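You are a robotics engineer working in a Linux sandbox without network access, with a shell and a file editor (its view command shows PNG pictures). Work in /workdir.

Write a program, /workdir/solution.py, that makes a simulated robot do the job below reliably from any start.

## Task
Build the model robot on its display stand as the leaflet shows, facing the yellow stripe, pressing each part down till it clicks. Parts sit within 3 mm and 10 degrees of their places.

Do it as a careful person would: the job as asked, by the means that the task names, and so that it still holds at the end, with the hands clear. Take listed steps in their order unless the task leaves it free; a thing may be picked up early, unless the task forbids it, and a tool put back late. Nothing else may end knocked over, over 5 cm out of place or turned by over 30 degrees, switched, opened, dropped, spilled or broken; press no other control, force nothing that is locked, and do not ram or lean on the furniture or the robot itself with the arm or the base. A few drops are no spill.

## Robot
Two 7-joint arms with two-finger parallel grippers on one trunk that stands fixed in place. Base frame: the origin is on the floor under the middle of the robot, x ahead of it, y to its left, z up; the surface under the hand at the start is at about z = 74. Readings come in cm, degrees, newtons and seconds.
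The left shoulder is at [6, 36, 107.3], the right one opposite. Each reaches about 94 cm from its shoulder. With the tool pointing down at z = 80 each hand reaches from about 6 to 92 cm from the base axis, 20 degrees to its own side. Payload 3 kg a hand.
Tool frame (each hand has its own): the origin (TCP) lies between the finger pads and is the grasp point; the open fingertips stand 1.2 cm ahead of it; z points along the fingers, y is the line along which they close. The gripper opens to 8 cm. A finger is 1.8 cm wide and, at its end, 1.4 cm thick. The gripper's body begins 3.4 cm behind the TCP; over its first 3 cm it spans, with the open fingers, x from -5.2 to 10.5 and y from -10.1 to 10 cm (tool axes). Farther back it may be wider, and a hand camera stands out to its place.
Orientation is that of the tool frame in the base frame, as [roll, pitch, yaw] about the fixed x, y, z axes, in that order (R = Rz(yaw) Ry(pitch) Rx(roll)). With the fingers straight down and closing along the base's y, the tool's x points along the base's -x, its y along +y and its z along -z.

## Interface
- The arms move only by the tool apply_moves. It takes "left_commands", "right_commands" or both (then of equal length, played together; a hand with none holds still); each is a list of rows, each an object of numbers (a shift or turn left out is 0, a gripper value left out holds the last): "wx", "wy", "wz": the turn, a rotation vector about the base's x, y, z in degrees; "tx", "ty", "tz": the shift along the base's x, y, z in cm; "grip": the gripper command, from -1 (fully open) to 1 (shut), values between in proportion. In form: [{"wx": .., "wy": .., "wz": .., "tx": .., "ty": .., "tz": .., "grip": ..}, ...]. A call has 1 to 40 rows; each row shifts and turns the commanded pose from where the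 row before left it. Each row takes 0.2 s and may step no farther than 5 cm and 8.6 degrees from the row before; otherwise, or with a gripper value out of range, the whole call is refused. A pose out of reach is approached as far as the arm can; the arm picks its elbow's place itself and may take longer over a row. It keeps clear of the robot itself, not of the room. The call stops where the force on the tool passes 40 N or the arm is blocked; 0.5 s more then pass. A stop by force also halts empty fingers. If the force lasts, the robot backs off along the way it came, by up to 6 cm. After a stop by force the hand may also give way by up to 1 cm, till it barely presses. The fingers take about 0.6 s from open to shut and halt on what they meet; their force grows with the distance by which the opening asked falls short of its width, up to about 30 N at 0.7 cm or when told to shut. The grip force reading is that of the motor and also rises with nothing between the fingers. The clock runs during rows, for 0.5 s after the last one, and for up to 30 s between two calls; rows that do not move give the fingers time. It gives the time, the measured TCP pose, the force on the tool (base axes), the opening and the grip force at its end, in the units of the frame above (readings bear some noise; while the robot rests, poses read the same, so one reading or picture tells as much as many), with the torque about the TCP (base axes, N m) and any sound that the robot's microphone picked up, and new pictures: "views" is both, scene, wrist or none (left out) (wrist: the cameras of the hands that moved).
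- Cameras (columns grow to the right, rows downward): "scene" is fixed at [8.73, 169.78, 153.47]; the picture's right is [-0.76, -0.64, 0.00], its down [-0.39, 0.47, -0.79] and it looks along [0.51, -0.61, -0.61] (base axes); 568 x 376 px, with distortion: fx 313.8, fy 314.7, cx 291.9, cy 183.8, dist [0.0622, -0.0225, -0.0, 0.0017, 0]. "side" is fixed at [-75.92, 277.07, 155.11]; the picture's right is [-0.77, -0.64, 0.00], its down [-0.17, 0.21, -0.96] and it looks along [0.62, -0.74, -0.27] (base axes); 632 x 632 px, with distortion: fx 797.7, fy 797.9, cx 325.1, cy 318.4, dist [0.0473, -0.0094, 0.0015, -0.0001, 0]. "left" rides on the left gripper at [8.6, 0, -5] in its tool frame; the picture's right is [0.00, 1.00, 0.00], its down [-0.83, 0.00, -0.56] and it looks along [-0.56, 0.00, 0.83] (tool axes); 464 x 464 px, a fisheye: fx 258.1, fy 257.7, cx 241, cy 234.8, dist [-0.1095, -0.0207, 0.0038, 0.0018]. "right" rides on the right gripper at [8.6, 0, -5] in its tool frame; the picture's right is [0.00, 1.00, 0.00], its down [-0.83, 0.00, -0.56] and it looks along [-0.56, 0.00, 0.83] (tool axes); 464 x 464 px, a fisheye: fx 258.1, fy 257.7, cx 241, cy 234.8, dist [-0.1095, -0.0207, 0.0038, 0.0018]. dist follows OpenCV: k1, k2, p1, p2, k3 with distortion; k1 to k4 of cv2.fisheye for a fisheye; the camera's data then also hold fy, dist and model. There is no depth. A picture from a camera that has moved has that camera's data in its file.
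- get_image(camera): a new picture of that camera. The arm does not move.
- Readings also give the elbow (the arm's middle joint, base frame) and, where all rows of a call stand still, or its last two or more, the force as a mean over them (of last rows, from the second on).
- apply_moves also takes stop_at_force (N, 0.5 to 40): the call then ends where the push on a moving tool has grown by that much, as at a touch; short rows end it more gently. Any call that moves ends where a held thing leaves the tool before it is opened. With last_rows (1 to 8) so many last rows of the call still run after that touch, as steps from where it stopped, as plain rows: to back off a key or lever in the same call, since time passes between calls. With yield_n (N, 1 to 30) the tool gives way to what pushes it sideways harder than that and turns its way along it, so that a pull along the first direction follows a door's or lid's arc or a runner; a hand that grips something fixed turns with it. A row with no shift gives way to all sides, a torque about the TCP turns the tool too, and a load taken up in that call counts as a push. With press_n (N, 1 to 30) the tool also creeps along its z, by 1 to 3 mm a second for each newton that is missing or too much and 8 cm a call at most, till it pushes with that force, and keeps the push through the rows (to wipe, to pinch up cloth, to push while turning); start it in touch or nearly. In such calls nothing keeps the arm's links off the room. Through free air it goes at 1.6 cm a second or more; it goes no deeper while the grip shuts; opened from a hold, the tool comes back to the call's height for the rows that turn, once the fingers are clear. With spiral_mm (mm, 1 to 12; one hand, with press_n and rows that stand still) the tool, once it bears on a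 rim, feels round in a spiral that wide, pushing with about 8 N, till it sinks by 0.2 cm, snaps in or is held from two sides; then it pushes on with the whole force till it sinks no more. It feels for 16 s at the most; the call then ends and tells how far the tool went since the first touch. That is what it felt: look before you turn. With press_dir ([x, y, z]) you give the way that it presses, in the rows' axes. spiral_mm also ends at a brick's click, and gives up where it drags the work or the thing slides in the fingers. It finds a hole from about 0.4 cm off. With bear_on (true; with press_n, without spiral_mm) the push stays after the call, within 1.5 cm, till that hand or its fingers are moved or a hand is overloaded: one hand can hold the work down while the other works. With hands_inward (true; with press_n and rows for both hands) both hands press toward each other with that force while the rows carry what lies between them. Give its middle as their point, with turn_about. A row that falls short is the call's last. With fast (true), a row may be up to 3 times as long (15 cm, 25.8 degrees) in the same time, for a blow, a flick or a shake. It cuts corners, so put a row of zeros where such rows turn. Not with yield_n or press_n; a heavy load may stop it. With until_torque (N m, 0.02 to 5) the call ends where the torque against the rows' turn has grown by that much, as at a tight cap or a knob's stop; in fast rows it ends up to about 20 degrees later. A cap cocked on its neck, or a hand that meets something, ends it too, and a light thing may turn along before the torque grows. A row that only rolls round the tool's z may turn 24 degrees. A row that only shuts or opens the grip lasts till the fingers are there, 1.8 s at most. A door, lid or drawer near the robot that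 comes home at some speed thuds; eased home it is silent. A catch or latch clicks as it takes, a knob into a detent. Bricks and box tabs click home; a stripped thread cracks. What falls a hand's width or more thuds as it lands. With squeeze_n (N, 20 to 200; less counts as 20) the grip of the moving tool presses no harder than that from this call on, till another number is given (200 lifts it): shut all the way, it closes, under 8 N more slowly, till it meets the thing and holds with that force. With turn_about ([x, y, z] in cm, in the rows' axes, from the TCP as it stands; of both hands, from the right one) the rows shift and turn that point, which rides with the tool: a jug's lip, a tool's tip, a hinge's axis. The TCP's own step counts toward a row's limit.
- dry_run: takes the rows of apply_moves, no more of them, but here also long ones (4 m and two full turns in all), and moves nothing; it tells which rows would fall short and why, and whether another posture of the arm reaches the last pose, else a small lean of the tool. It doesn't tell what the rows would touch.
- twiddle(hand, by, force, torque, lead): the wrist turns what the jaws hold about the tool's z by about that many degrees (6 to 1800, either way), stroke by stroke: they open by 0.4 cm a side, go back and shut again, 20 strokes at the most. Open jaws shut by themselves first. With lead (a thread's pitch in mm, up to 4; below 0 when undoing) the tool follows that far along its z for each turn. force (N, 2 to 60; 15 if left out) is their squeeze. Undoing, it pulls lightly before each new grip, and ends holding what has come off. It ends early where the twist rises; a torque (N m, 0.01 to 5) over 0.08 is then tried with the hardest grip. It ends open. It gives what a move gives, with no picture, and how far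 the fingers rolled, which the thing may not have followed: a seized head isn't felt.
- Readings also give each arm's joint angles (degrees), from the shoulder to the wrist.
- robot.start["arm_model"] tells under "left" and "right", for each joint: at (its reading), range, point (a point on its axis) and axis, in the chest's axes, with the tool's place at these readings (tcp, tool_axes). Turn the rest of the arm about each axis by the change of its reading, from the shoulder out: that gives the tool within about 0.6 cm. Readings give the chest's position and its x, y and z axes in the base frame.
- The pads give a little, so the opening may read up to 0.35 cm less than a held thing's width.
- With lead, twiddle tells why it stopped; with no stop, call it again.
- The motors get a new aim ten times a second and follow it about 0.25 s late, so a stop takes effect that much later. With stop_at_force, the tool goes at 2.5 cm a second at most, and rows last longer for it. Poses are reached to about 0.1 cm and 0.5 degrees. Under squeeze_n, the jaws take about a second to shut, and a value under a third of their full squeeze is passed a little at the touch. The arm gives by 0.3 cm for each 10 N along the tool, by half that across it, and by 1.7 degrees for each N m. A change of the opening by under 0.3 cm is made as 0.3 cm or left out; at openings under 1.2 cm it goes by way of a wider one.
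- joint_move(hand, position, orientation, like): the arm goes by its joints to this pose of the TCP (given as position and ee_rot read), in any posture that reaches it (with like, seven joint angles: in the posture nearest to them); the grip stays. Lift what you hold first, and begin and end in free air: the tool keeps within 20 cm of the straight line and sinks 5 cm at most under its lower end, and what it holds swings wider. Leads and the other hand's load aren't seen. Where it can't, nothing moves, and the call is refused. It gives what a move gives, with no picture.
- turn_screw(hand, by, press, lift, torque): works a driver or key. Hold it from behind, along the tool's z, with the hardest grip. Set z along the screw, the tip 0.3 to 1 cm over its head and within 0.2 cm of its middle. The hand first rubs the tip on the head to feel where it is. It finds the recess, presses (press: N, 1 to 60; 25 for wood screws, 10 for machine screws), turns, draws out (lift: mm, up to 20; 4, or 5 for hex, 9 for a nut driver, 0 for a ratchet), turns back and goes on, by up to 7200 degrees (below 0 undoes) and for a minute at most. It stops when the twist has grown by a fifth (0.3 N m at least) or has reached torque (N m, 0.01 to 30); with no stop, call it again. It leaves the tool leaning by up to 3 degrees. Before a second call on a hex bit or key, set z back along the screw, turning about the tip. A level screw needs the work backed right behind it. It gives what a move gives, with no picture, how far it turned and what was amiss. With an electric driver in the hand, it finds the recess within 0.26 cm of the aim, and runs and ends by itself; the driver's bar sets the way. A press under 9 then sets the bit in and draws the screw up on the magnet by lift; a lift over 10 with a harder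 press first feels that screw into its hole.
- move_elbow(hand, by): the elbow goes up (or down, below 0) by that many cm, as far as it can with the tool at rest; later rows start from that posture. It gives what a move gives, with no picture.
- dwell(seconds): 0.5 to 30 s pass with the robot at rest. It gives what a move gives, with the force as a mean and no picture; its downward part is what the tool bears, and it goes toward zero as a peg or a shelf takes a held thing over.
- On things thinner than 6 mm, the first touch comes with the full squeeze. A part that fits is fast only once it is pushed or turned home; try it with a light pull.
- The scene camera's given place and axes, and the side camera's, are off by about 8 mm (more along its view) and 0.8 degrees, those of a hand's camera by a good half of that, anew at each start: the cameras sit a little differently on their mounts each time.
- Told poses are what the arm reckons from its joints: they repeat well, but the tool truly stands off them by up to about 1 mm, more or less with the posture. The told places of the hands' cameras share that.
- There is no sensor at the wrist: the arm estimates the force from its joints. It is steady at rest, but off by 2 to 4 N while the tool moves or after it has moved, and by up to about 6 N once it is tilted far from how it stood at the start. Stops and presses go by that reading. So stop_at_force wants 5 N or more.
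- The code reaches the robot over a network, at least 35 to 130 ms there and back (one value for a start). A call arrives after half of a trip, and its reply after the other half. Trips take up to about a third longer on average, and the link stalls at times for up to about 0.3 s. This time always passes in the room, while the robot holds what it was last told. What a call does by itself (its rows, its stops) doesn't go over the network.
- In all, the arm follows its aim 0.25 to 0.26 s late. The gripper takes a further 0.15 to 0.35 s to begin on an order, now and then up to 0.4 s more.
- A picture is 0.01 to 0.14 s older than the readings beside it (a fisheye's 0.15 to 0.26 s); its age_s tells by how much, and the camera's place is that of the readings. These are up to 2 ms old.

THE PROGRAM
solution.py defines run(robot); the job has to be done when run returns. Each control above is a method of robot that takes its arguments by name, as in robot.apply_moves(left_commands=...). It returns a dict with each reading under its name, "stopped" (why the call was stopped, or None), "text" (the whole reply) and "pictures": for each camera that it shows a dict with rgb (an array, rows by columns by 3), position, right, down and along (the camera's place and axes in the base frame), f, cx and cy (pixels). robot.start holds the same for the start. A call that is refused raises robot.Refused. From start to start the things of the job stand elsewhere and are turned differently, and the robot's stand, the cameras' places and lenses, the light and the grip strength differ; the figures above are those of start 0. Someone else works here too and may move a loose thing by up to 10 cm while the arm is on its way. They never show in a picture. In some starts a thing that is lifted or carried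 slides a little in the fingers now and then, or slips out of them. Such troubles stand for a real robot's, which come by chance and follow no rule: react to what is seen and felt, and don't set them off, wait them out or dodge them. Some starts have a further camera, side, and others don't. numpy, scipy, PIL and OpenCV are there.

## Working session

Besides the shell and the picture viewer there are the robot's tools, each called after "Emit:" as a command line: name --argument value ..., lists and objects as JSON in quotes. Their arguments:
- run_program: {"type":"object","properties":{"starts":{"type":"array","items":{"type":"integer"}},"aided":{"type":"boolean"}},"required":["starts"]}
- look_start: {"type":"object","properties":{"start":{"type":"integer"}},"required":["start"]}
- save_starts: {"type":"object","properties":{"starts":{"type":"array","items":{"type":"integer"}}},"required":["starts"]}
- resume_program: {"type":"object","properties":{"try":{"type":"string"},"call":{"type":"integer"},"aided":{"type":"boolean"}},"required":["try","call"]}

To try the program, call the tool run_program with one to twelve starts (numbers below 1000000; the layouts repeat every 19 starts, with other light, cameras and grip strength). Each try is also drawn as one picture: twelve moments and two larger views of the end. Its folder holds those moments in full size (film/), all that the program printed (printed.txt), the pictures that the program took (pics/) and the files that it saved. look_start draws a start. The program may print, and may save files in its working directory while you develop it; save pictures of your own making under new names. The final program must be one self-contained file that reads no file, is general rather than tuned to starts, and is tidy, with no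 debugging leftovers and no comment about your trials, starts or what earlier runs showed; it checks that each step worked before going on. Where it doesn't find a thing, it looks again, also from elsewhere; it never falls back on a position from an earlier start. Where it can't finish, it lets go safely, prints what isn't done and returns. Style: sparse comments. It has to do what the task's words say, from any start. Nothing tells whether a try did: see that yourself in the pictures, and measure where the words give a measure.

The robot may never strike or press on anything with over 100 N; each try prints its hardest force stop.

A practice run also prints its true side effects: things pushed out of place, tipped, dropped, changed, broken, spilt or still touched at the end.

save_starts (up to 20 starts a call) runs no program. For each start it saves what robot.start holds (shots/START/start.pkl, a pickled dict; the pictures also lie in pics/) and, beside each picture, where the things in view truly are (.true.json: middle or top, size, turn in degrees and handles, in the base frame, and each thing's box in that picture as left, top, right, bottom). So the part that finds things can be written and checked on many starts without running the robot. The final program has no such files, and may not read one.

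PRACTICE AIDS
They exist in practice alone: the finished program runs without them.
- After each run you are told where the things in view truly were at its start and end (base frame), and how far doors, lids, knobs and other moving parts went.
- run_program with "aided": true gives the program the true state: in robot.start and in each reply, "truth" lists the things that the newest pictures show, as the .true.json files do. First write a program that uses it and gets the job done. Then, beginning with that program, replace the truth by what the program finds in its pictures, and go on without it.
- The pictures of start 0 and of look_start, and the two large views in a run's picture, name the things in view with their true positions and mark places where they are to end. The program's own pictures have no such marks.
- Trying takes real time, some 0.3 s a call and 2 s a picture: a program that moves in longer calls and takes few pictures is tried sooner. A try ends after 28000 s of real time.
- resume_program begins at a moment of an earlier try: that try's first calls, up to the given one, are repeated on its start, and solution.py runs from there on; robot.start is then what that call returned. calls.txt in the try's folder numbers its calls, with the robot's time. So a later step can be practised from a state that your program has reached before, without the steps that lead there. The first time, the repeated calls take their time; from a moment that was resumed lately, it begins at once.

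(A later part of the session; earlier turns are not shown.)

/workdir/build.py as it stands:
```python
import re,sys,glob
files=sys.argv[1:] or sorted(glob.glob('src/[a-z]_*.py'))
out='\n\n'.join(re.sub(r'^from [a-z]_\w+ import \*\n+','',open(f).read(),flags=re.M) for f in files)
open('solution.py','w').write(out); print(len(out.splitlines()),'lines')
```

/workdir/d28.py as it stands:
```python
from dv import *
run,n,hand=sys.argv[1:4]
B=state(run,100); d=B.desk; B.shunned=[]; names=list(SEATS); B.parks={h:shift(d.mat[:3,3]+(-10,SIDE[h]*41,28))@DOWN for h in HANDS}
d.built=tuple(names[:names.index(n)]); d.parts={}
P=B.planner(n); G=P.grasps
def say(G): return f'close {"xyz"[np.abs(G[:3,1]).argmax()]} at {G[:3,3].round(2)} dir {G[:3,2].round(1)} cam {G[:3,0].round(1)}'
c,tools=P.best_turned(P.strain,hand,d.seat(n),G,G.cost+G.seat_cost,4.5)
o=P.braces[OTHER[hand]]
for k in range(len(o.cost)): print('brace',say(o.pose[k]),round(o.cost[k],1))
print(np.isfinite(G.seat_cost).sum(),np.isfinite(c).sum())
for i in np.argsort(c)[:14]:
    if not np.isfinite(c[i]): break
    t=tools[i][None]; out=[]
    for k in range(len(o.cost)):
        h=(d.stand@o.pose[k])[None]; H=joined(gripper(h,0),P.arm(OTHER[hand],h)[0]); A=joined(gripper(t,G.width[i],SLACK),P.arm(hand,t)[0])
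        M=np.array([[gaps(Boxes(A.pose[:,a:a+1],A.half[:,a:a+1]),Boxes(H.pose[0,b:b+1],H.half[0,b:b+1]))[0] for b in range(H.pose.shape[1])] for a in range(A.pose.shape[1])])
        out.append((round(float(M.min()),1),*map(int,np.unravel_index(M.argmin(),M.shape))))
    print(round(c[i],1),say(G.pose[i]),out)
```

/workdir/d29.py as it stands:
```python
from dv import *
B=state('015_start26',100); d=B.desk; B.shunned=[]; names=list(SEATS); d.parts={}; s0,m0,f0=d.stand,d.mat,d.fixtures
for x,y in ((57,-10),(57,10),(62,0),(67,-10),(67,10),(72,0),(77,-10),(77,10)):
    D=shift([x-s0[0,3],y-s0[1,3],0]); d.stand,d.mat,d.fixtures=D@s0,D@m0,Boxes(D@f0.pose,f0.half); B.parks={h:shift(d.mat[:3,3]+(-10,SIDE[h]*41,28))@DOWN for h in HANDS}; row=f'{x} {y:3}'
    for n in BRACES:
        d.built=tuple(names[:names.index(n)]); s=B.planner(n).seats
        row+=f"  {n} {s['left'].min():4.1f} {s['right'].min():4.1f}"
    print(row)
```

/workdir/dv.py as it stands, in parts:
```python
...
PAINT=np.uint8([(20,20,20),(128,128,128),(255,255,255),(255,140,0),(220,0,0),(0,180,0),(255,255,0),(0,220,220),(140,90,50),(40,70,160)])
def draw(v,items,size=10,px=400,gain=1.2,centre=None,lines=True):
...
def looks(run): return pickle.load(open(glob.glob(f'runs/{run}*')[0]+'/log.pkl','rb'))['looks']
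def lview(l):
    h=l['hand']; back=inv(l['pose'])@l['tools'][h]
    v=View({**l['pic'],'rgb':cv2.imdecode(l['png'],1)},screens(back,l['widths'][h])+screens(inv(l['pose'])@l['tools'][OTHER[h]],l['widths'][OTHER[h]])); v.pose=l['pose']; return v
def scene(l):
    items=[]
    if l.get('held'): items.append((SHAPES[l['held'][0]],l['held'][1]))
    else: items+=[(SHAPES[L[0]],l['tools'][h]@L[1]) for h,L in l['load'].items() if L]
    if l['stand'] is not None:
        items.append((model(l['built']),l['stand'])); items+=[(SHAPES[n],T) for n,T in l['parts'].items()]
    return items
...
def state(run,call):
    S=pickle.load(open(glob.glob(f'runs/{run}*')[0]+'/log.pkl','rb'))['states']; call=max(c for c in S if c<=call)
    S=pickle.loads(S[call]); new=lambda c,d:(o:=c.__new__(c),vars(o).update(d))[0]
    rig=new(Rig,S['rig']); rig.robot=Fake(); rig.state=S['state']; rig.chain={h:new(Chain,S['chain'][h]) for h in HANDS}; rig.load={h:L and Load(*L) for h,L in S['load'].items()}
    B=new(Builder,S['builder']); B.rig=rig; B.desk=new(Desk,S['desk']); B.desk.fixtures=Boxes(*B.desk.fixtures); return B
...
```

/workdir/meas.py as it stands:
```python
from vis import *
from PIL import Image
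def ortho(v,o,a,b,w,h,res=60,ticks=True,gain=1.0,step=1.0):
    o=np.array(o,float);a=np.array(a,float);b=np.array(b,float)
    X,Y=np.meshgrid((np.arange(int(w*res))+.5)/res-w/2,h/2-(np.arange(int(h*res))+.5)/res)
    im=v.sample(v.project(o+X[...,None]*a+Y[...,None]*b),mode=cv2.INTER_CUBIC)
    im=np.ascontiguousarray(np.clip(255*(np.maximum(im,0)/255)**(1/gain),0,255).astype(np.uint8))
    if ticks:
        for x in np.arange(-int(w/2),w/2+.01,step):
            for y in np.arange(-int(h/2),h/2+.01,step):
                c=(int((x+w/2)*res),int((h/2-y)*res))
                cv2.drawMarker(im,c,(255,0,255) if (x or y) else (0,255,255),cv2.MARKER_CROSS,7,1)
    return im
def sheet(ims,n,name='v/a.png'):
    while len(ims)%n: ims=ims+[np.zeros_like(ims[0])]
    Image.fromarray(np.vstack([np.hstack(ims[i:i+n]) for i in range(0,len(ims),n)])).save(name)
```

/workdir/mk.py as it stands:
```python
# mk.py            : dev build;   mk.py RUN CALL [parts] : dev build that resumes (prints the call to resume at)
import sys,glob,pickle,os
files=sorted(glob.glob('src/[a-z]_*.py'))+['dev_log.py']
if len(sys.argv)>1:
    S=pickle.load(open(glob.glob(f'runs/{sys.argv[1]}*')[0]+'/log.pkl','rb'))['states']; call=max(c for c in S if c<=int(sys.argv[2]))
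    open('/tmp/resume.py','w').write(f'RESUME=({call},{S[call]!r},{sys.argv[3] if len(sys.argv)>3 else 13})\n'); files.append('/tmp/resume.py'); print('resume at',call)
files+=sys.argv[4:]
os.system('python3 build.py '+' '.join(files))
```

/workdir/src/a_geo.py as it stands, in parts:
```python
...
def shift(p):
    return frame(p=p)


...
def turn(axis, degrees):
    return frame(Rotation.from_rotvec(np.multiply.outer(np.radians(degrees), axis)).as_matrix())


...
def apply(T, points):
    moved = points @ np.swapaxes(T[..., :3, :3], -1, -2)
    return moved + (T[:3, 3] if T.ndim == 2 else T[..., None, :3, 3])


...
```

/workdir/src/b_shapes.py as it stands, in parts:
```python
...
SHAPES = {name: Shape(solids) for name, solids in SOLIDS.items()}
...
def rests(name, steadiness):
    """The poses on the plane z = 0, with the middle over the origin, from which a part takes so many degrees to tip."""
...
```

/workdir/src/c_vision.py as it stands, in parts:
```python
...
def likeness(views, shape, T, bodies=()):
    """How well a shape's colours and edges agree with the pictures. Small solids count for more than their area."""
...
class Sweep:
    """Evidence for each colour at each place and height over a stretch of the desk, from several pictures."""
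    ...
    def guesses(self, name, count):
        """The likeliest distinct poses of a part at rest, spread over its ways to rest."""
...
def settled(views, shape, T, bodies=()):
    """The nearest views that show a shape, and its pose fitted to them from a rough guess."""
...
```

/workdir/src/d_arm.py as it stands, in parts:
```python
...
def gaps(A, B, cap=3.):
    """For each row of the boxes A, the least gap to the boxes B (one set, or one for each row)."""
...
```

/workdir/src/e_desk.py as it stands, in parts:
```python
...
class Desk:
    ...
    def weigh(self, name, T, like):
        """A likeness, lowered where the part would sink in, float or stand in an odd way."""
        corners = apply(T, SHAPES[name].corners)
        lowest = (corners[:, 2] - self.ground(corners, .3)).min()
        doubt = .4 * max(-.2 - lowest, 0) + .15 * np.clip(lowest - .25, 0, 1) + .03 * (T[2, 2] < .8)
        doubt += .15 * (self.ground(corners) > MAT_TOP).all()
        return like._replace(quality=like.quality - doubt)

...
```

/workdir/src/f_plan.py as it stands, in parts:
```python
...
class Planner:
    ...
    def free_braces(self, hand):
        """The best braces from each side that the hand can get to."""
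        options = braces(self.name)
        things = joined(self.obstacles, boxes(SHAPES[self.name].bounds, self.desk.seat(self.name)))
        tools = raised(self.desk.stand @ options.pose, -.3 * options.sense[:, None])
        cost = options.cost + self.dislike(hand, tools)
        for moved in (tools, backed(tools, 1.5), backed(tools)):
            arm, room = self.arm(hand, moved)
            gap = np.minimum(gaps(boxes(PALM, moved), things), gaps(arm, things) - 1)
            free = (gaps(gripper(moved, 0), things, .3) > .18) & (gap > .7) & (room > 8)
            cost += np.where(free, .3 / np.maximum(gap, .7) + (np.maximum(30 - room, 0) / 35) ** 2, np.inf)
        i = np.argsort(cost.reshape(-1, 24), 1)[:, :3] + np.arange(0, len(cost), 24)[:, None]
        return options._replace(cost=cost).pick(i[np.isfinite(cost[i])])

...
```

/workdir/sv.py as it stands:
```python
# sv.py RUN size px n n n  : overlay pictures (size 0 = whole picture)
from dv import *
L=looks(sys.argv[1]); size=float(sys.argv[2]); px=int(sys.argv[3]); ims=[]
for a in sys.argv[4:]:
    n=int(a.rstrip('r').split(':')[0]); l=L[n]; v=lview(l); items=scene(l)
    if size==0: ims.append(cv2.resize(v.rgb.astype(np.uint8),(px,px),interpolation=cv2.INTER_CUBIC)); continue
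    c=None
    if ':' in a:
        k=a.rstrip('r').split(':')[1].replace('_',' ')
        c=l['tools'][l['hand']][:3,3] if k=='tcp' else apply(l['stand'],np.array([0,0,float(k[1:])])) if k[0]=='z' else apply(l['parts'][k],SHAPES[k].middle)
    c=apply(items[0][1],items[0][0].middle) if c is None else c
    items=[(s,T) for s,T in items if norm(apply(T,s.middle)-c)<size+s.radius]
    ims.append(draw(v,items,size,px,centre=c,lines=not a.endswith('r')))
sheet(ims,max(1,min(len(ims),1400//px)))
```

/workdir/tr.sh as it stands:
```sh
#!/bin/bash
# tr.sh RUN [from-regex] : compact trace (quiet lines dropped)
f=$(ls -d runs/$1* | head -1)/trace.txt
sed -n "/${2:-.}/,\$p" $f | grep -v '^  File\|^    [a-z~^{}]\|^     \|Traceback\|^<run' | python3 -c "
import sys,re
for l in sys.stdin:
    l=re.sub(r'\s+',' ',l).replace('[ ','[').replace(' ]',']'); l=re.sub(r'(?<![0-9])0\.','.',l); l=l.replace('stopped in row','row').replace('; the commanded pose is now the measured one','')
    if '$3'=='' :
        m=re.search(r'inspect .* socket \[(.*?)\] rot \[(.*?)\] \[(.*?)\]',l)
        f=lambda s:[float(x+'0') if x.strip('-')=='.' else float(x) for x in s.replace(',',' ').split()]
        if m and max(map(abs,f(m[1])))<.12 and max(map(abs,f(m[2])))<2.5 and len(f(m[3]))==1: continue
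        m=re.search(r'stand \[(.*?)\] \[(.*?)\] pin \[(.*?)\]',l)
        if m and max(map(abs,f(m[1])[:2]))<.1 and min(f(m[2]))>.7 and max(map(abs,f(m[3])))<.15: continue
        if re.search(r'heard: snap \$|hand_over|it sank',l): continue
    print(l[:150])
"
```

```bash
cd /workdir && python3 - <<'EOF'
def sub(path, old, new, count=1):
    s=open(path).read(); assert s.count(old)>=1, (path, old[:50]); open(path,'w').write(s.replace(old,new,count))
sub('src/f_plan.py',"gaps(arm, things) - 1)","gaps(arm, things) - .2)")
EOF
export OMP_NUM_THREADS=1; python3 d29.py;  python3 d28.py 015_start26 shield left | head -20 | cut -c1-220
```

```text
57 -10  green arm 10.6  4.4  red arm  4.6 10.9  green guard  2.9  2.5  red guard  2.5  2.9  shield  5.9  inf  mallet  inf  3.8
57  10  green arm 10.6  4.4  red arm  4.6 10.9  green guard  2.9  2.5  red guard  2.5  2.8  shield  5.9  inf  mallet  9.7  3.7
62   0  green arm 10.6  4.4  red arm  4.6 10.9  green guard  2.9  2.5  red guard  2.5  2.9  shield  5.9  inf  mallet 10.1  3.8
67 -10  green arm 11.0  4.4  red arm  4.6 10.9  green guard  3.7  2.5  red guard  2.5  2.9  shield  6.1  inf  mallet  inf  4.0
67  10  green arm 10.6  4.4  red arm  4.6 11.3  green guard  2.9  2.5  red guard  2.5  3.7  shield  6.2  inf  mallet  9.7  3.8
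72   0  green arm 10.6  4.4  red arm  4.6 10.9  green guard  3.1  2.5  red guard  2.5  3.2  shield  6.2  inf  mallet 10.1  3.9
77 -10  green arm  inf  4.4  red arm  7.1 10.9  green guard  inf  2.5  red guard  3.7  3.2  shield  inf  inf  mallet  inf  3.9
77  10  green arm 10.6  6.8  red arm  4.6  inf  green guard  3.2  3.7  red guard  2.5  inf  shield  7.1  inf  mallet  3.4  4.6
brace close y at [ 6.79 -3.77  5.52] dir [-1.  -0.3 -0.2] cam [-0.2  0.3  0.9] 1.7
brace close y at [ 6.66 -3.8   5.46] dir [-1.  -0.3 -0.1] cam [-0.2  0.3  0.9] 2.0
brace close y at [ 6.79 -3.37  5.52] dir [-1.  -0.3 -0.2] cam [-0.2  0.3  0.9] 1.7
brace close y at [ 7.28 -3.49  5.64] dir [-0.9  0.  -0.3] cam [-0.3  0.3  0.9] 1.9
brace close y at [ 6.94 -3.49  5.46] dir [-1.   0.  -0.1] cam [-0.1  0.3  0.9] 2.0
brace close y at [ 7.28 -3.6   5.81] dir [-1.   0.  -0.2] cam [-0.2  0.   1. ] 2.1
brace close y at [ 7.26 -3.46  5.81] dir [-1.  -0.3 -0.2] cam [-0.2 -0.   1. ] 2.1
brace close y at [ 7.19 -3.6   5.76] dir [-1.   0.  -0.1] cam [-0.1  0.   1. ] 2.3
brace close y at [ 7.59 -2.79  5.4 ] dir [-1.   0.3 -0.2] cam [-0.1  0.4  0.9] 2.9
brace close y at [ 7.79 -2.84  5.52] dir [-0.9  0.2 -0.3] cam [-0.2  0.4  0.9] 3.2
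1061 24
2.9 close x at [0.   0.27 1.88] dir [ 0.   0.3 -1. ] cam [0.  1.  0.3] [(-0.3, 7, 13), (0.7, 6, 9), (-0.2, 7, 13), (-2.7, 7, 13), (0.0, 6, 9), (-2.5, 7, 9), (-1.7, 6, 9), (-2.5, 7, 9), (-1.0, 7, 13), (-2.7, 7, 13)]
3.1 close x at [0.   0.34 1.64] dir [ 0.   0.3 -1. ] cam [0.  1.  0.3] [(-0.5, 7, 13), (0.5, 6, 9), (-0.3, 7, 13), (-2.8, 7, 13), (-0.1, 6, 9), (-2.5, 7, 9), (-1.7, 6, 9), (-2.6, 7, 9), (-1.1, 7, 13), (-2.8, 7, 13)]
3.5 close x at [0.   0.21 2.13] dir [ 0.   0.3 -1. ] cam [0.  1.  0.3] [(-0.2, 7, 13), (0.8, 6, 9), (0.0, 7, 13), (-2.5, 7, 13), (0.2, 6, 9), (-2.4, 7, 9), (-1.7, 6, 9), (-2.4, 7, 9), (-0.8, 7, 13), (-2.6, 7, 13)]
3.5 close x at [0.   0.27 1.88] dir [ 0.   0.3 -1. ] cam [ 0.  -1.  -0.3] [(-0.3, 7, 13), (0.7, 6, 9), (-0.2, 7, 13), (-2.7, 7, 13), (0.0, 6, 9), (-2.5, 7, 9), (-1.7, 6, 9), (-2.5, 7, 9), (-1.0, 7, 13), (-2.7, 7, 13)]
3.7 close x at [0.   0.34 1.64] dir [ 0.   0.3 -1. ] cam [ 0.  -1.  -0.3] [(-0.5, 7, 13), (0.5, 6, 9), (-0.3, 7, 13), (-2.8, 7, 13), (-0.1, 6, 9), (-2.5, 7, 9), (-1.7, 6, 9), (-2.6, 7, 9), (-1.1, 7, 13), (-2.8, 7, 13)]
4.1 close x at [0.   0.21 2.13] dir [ 0.   0.3 -1. ] cam [ 0.  -1.  -0.3] [(-0.2, 7, 13), (0.8, 6, 9), (0.0, 7, 13), (-2.5, 7, 13), (0.2, 6, 9), (-2.4, 7, 9), (-1.7, 6, 9), (-2.4, 7, 9), (-0.8, 7, 13), (-2.6, 7, 13)]
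4.2 close y at [-0.  -1.3  3. ] dir [ 0.  0. -1.] cam [-1.  0. -0.] [(-0.2, 6, 9), (0.8, 6, 9), (-0.2, 6, 9), (-1.0, 6, 9), (2.0, 6, 9), (-1.0, 8, 9), (-0.1, 8, 9), (0.1, 8, 9), (1.8, 5, 7), (0.1, 6, 9)]
4.2 close y at [-0.   -1.3   3.25] dir [ 0.  0. -1.] cam [-1.  0. -0.] [(-0.2, 6, 9), (0.8, 6, 9), (-0.2, 6, 9), (-1.0, 6, 9), (2.0, 6, 9), (-1.0, 8, 9), (-0.1, 8, 9), (0.1, 8, 9), (1.9, 4, 7), (0.1, 6, 9)]
4.5 close y at [-0.  -1.3  3.5] dir [ 0.  0. -1.] cam [-1.  0. -0.] [(-0.2, 6, 9), (0.8, 6, 9), (-0.2, 6, 9), (-1.0, 6, 9), (2.0, 6, 9), (-1.0, 8, 9), (-0.1, 8, 9), (0.1, 8, 9), (1.9, 4, 7), (0.1, 6, 9)]
```

```bash
cd /workdir && python3 mk.py 015_start26 362 && python3 -m pyflakes solution.py 2>/dev/null | head
```

```text
2226 lines
resume at 362
```

Emit:
resume_program --try "015_start26" --call 362 --aided true

```text
start 26: the program ran to its end; ended at 1686 s after 414 calls; force stops 0; side effects: none; picture: runs/017_start26/film.png
truly, at the start (base frame, cm): red trimmed leg middle [40.5, -1.4, 75.8], turned 169.0 degrees; green trimmed leg middle [54.8, -22.6, 76.3], turned 23.0 degrees; robot waist middle [61.6, 22.4, 76.0], turned 99.0 degrees; robot chest middle [43.5, 34.5, 77.3], turned 87.0 degrees; robot backpack middle [66.4, 36.1, 75.8], turned 40.0 degrees; red trimmed arm middle [43.3, 8.2, 76.7], turned -139.0 degrees; red shoulder guard middle [52.7, 31.6, 75.6], turned -13.0 degrees; green trimmed arm middle [41.9, -10.7, 75.9], turned 170.0 degrees; green shoulder guard middle [50.8, -13.8, 75.6], turned -79.0 degrees; robot head middle [44.2, -39.8, 76.4], turned 56.0 degrees; yellow beacon middle [43.6, -26.5, 75.5], turned -1.0 degrees; robot shield middle [56.1, -37.3, 75.9], turned 6.0 degrees; robot mallet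 middle [64.0, -25.0, 75.6], turned -93.0 degrees; display stand middle [57.0, 0.0, 75.8], turned -90.0 degrees; blue craft board middle [53.5, 0.0, 76.2], turned -90.0 degrees; robot leaflet middle [77.9, -23.0, 87.3], turned -90.0 degrees
truly, at the end (base frame, cm): red trimmed leg middle [56.8, 2.6, 80.0], turned -88.0 degrees; green trimmed leg middle [56.9, -2.0, 80.0], turned -88.0 degrees; robot waist middle [57.4, 0.3, 84.2], turned -88.0 degrees; robot chest middle [58.2, 0.3, 87.3], turned -89.0 degrees; robot backpack middle [60.3, 0.4, 88.3], turned -88.0 degrees; red trimmed arm middle [55.2, 5.0, 86.1], turned -89.0 degrees; red shoulder guard middle [52.7, 31.6, 75.6], turned -13.0 degrees; green trimmed arm middle [55.3, -4.4, 86.1], turned -89.0 degrees; green shoulder guard middle [50.8, -13.8, 75.6], turned -79.0 degrees; robot head middle [57.5, 0.3, 90.7], turned -88.0 degrees; yellow beacon middle [44.5, 27.9, 75.7], turned 173.0 degrees; robot shield middle [56.2, -37.3, 75.9], turned 6.0 degrees; robot mallet middle [64.0, -25.0, 75.6], turned -93.0 degrees; blue craft board middle [53.5, 0.0, 76.2], turned -90.0 degrees; display stand middle [57.5, 0.3, 75.8], turned -88.0 degrees; right pencil drawer middle [59.2, -8.8, 65.2], slid to 0.0 (shut 0.0, open 30.0)
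truly, parts that move: calculator plus button slides from 0 (shut) to 2 (open) mm: -0 at the start, -0 to -0 on the way, -0 at the end; wind-up radio crank turns from 0 (shut) to 360 (open) degrees: -0 at the start, -0 to -0 on the way, -0 at the end; right pencil drawer slides from 0 (shut) to 300 (open) mm: 0 at the start, 0 to 0 on the way, 0 at the end; spares drawer slides from 0 (shut) to 95 (open) mm: 0 at the start, 0 to 0 on the way, 0 at the end; washers drawer slides from 0 (shut) to 95 (open) mm: 0 at the start, 0 to 0 on the way, 0 at the end; cells drawer slides from 0 (shut) to 95 (open) mm: -0 at the start, -0 to -0 on the way, -0 at the end; calculator divide button slides from 0 (shut) to 2 (open) mm: -0 at the start, -0 to -0 on the way, -0 at the end; calculator clear button slides from 0 (shut) to 2 (open) mm: -0 at the start, -0 to -0 on the way, -0 at the end
FAILED Lost('the beacon could not be fitted (no grasp reaches the beacon)')
built 8 calls 776 pictures 88 cpu 217 min 19
```

```bash
cd /workdir && ./tr.sh 017_start26 . v | head -70
```

```text
[362] BEACON t 715 cpu 0 
[365] reposture left 135 -> 0 
[372] search [0, 1] beacon missing [] best .97 off {'beacon': .1} 1s 
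[381] seized right close x [.26 .97 .75] [-.3 -1. .] w 1.6 1.41 like [.92] 
[383] inspect right [3] socket [.01 .03 -.02] rot [-. -1.7 .] [.85] 
[383] plan right lay 36.6 tilt 4 1s 
[383] lay 
[386] inspect right [4] socket [.01 .02 -.] rot [-. -.8 .] [1.01] 
[396] search [5, 6] beacon missing [] best .92 off {'beacon': .1} 1s 
[405] seized right close x [.26 .97 .75] [-.3 -1. .] w 1.6 1.41 like [.76] 
[407] inspect right [8] socket [.03 .02 .02] rot [. -. .] [.85] 
[407] plan right lay 36.6 tilt 4 1s 
[407] lay 
[410] inspect right [9] socket [.01 .01 -.01] rot [. .2 .] [.78] 
[420] search [10, 11] beacon missing [] best .98 off {'beacon': .1} 1s 
[430] seized left close x [.26 .97 .75] [-.3 -1. .] w 1.6 1.41 like [.92] 
[432] inspect left [13] socket [-.01 -.01 -.04] rot [-. 1. .] [.58, .59, .56, .54, -.34, .73, .27] 
[432] plan left lay 36.7 tilt 4 1s 
[432] lay 
[432] no way left [58.62 20.88 79.59] 1s 
[432] no way left [58.45 20.52 85.58] 1s 
[434] no way left [58.62 20.88 79.59] 1s 
[439] inspect left [14] socket [.36 .01 -.5] rot [.3 30.2 .4] [.59, .59, .56, .53, -.35, .8, .24] 
[449] search [15, 16] beacon missing [] best 1.01 off {'beacon': .1} 1s 
[457] seized left close x [.19 .72 .75] [-.3 -1. .] w 1.56 1.44 like [.87] 
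[459] inspect left [18] socket [.24 -.02 -.47] rot [-.3 29. -.5] [.66, .65, .63, .63, -.38, .81, .49] 
[459] plan left lay 40.6 tilt 28 1s 
[459] lay 
[462] inspect left [19] socket [.02 .04 .04] rot [-. -1.5 -.] [.51, .39, .37, .58, .51, .35, .62] 
[472] search [20, 21] beacon missing ['beacon'] best .44 off {} 1s 
[472] search [20, 21] beacon missing ['beacon'] best .46 off {} 1s 
[472] survey 
[494] search [22, 23, 24, 25, 26, 27] 5 missing [] best 1.27 off {'beacon': 26.7} 11s 
[503] search [28, 29] beacon missing ['beacon'] best .52 off {} 6s 
[503] search [28, 29] beacon missing [] best .57 off {'beacon': 25.5} 4s 
[506] reposture left 44 -> 0 
[513] search [30, 31] beacon missing [] best .76 off {'beacon': 28.0} 3s 
[516] reposture left 42 -> 0 
[520] TROUBLE the beacon is no longer where it was [.36, .1, .22, .32, .14, .09, .18, .08] 
[529] search [33, 34] beacon missing [] best .74 off {'beacon': 26.1} 3s 
[529] TROUBLE no grasp reaches the beacon [.36, .45, .42, .2, .51, .2, .17, .19] 
[536] search [35, 36] beacon missing [] best .79 off {'beacon': 25.9} 2s 
[536] TROUBLE no grasp reaches the beacon [.57, .58, .41, .03, .6, .34, .41, .67] 
[543] search [37, 38] beacon missing [] best .75 off {'beacon': 26.0} 2s 
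[549] TROUBLE the beacon is no longer where it was [.66, .57, .41, .34, .12, .65, .21, .2] 
[558] search [40, 41] beacon missing [] best .78 off {'beacon': 26.1} 2s 
[564] TROUBLE the beacon is no longer where it was [.67, .61, .36, .43, .46, .32, .35, .16] 
[573] search [43, 44] beacon missing [] best .78 off {'beacon': 26.1} 2s 
[579] TROUBLE the beacon is no longer where it was [.59, .66, .39, .39, .35, .36, .78, .19] 
[588] search [46, 47] beacon missing [] best .77 off {'beacon': 26.1} 2s 
[591] reposture left 23 -> 0 
[595] TROUBLE the beacon is no longer where it was [.4, .63, .38, .7, .41, .32, .32, .19] 
[604] search [49, 50] beacon missing [] best .65 off {'beacon': 25.9} 4s 
[604] TROUBLE no grasp reaches the beacon [.64, .6, .39, .36, .39, .41, .6, .04] 
[611] search [51, 52] beacon missing [] best .78 off {'beacon': 26.0} 3s 
[617] TROUBLE the beacon is no longer where it was [.05, .46, .64, .58, .78, .15, .25, .17] 
[626] search [54, 55] beacon missing [] best .79 off {'beacon': 25.9} 2s 
[626] TROUBLE no grasp reaches the beacon [.47, .5, .35, .66, .41, .31, .79, .01] 
[633] search [56, 57] beacon missing [] best .75 off {'beacon': 25.9} 2s 
[633] TROUBLE no grasp reaches the beacon [.35, -.08, .36, .57, .66, .57, .41, .23] 
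[640] search [58, 59] beacon missing [] best .7 off {'beacon': 25.9} 2s 
[640] TROUBLE no grasp reaches the beacon [.25, .58, .4, .58, .48, .56, .56, .4] 
[647] search [60, 61] beacon missing [] best .71 off {'beacon': 26.1} 2s 
[653] TROUBLE the beacon is no longer where it was [.36, .57, .51, .04, .67, .58, .23, .17] 
[662] search [63, 64] beacon missing [] best .78 off {'beacon': 26.1} 2s 
[668] TROUBLE the beacon is no longer where it was [.4, .68, .41, .36, .37, .78, .14, .18] 
[677] search [66, 67] beacon missing [] best .76 off {'beacon': 26.1} 2s 
[683] TROUBLE the beacon is no longer where it was [.62, .39, .39, .66, .35, .44, .02, .21] 
[692] search [69, 70] beacon missing [] best .78 off {'beacon': 26.1} 2s 
[695] reposture left 21 -> 0 
```

```bash
cd /workdir && export OMP_NUM_THREADS=1; python3 sv.py 017_start26 6 280 0:beacon 1:beacon 3 13 13r 14 18 19 19r 20:beacon 20:beaconr 21:beaconr 30:beacon 30:beaconr 31:beaconr
```

```text
(no output)
```

View /workdir/v/a.png

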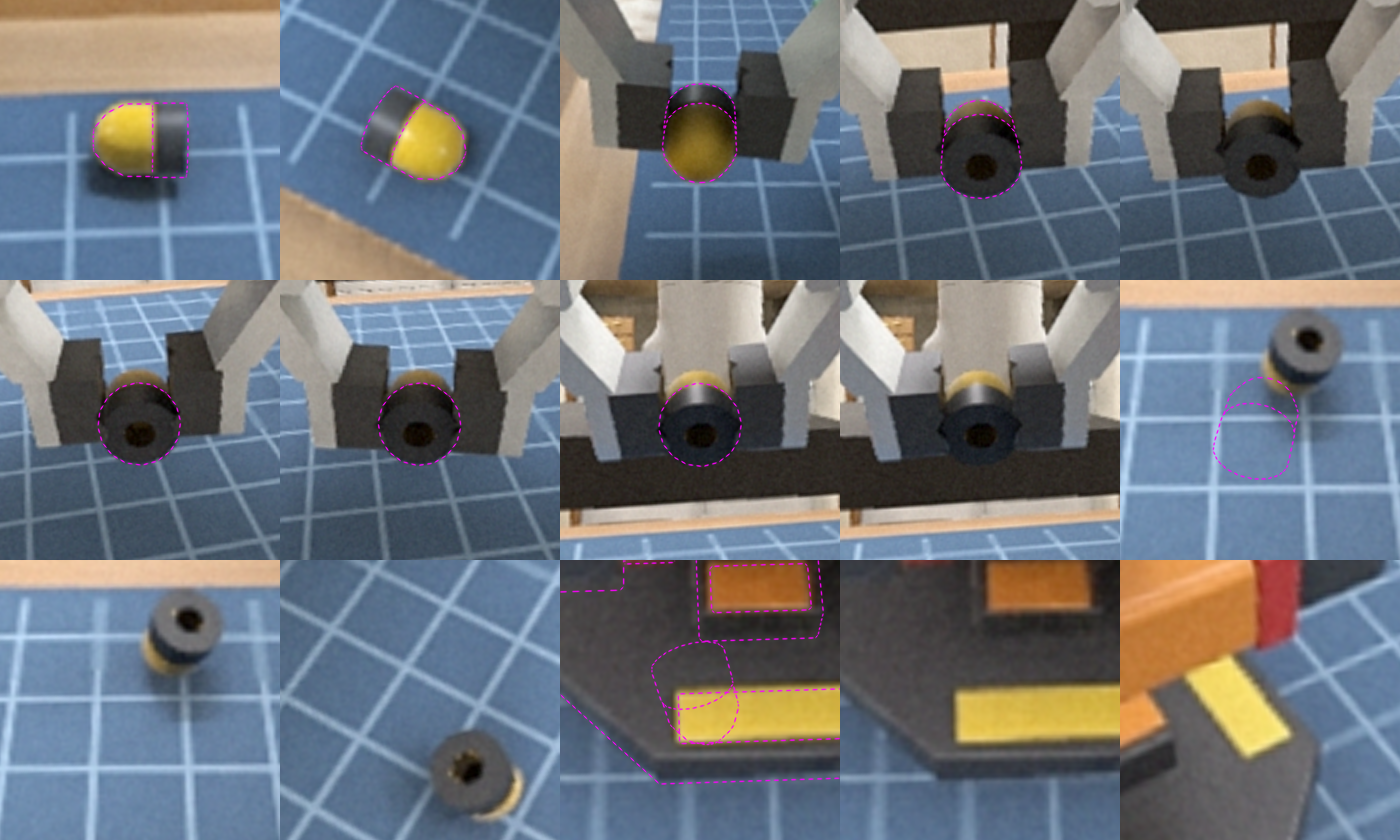

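```bash
cd /workdir && cat > d32.py <<'EOF'
from dv import *
L=looks('017_start26'); B=state('017_start26',472); d=B.desk; n='beacon'; views=[lview(L[i]) for i in (20,21)]
print([ (r[:3,2].round(2),r[2,3].round(2)) for r in rests(n,-5)])
t=np.array([44.5,27.9]); sw=Sweep(views,t-3,t+3,d.ground,[],.2); ims=[]
for T in sw.guesses(n,8):
    seeing,U=settled(views,SHAPES[n],T); lk=likeness(seeing,SHAPES[n],U); print(T[:3,3],T[:3,2],'->',apply(U,SHAPES[n].middle),U[:3,2],round(lk.quality,2),round(d.weigh(n,U,lk).quality,2))
T=shift([44.5,27.9,75.75])@turn(X,180)@shift(-SHAPES[n].middle); seeing,U=settled(views,SHAPES[n],T); lk=likeness(seeing,SHAPES[n],U); print(apply(U,SHAPES[n].middle),U[:3,2],lk,d.weigh(n,U,lk))
for v in views:
    ims.append(draw(v,[(SHAPES[n],U)],4,300)); rgb=v.rgb; v.rgb=PAINT[v.odds.argmax(0)].astype(np.float32); ims.append(draw(v,[(SHAPES[n],U)],4,300))
for i in (13,19):
    v=lview(L[i]); it=scene(L[i])[:1]; ims.append(draw(v,it,4,300)); v.rgb=PAINT[v.odds.argmax(0)].astype(np.float32); ims.append(draw(v,it,4,300))
sheet(ims,4)
EOF
export OMP_NUM_THREADS=1; python3 d32.py
```

```text
[(array([-0.19, -0.98, -0.03]), np.float64(0.81)), (array([-0.88,  0.18, -0.44]), np.float64(1.26)), (array([ 0.36,  0.53, -0.77]), np.float64(1.67)), (array([-0.,  0.,  1.]), np.float64(0.0)), (array([ 0.,  0., -1.]), np.float64(1.97))]
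[44.7  28.1  76.77] [-0.  0. -1.] -> [44.49 27.89 75.75] [-0.21 -0.16 -0.96] 0.44 0.41
[44.49 27.89 75.74] [-0.22 -0.16 -0.96] Likeness(quality=np.float64(0.4509316311357269), size=np.float64(2.1178677738817098)) Likeness(quality=np.float64(0.42093163113572685), size=np.float64(2.1178677738817098))
```

View /workdir/v/a.png

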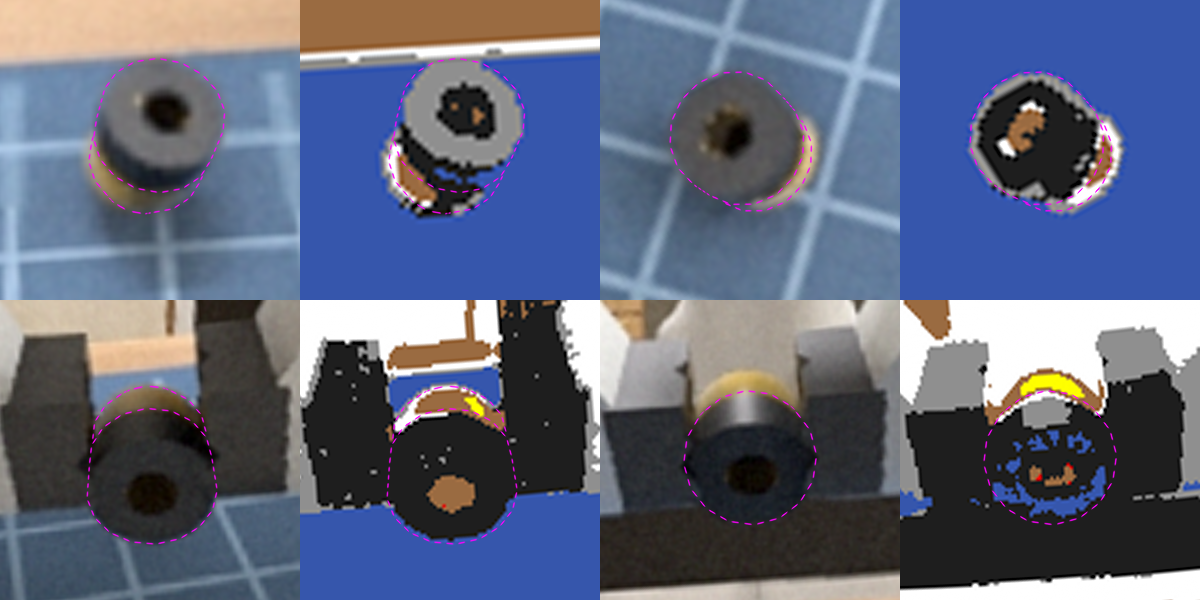

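```bash
cd /workdir; wc -l src/*.py
```

```text
   125 src/a_geo.py
   178 src/b_shapes.py
   392 src/c_vision.py
   355 src/d_arm.py
   126 src/e_desk.py
   376 src/f_plan.py
    84 src/g_bearings.py
    51 src/h_push.py
   438 src/i_job.py
  2125 total
```

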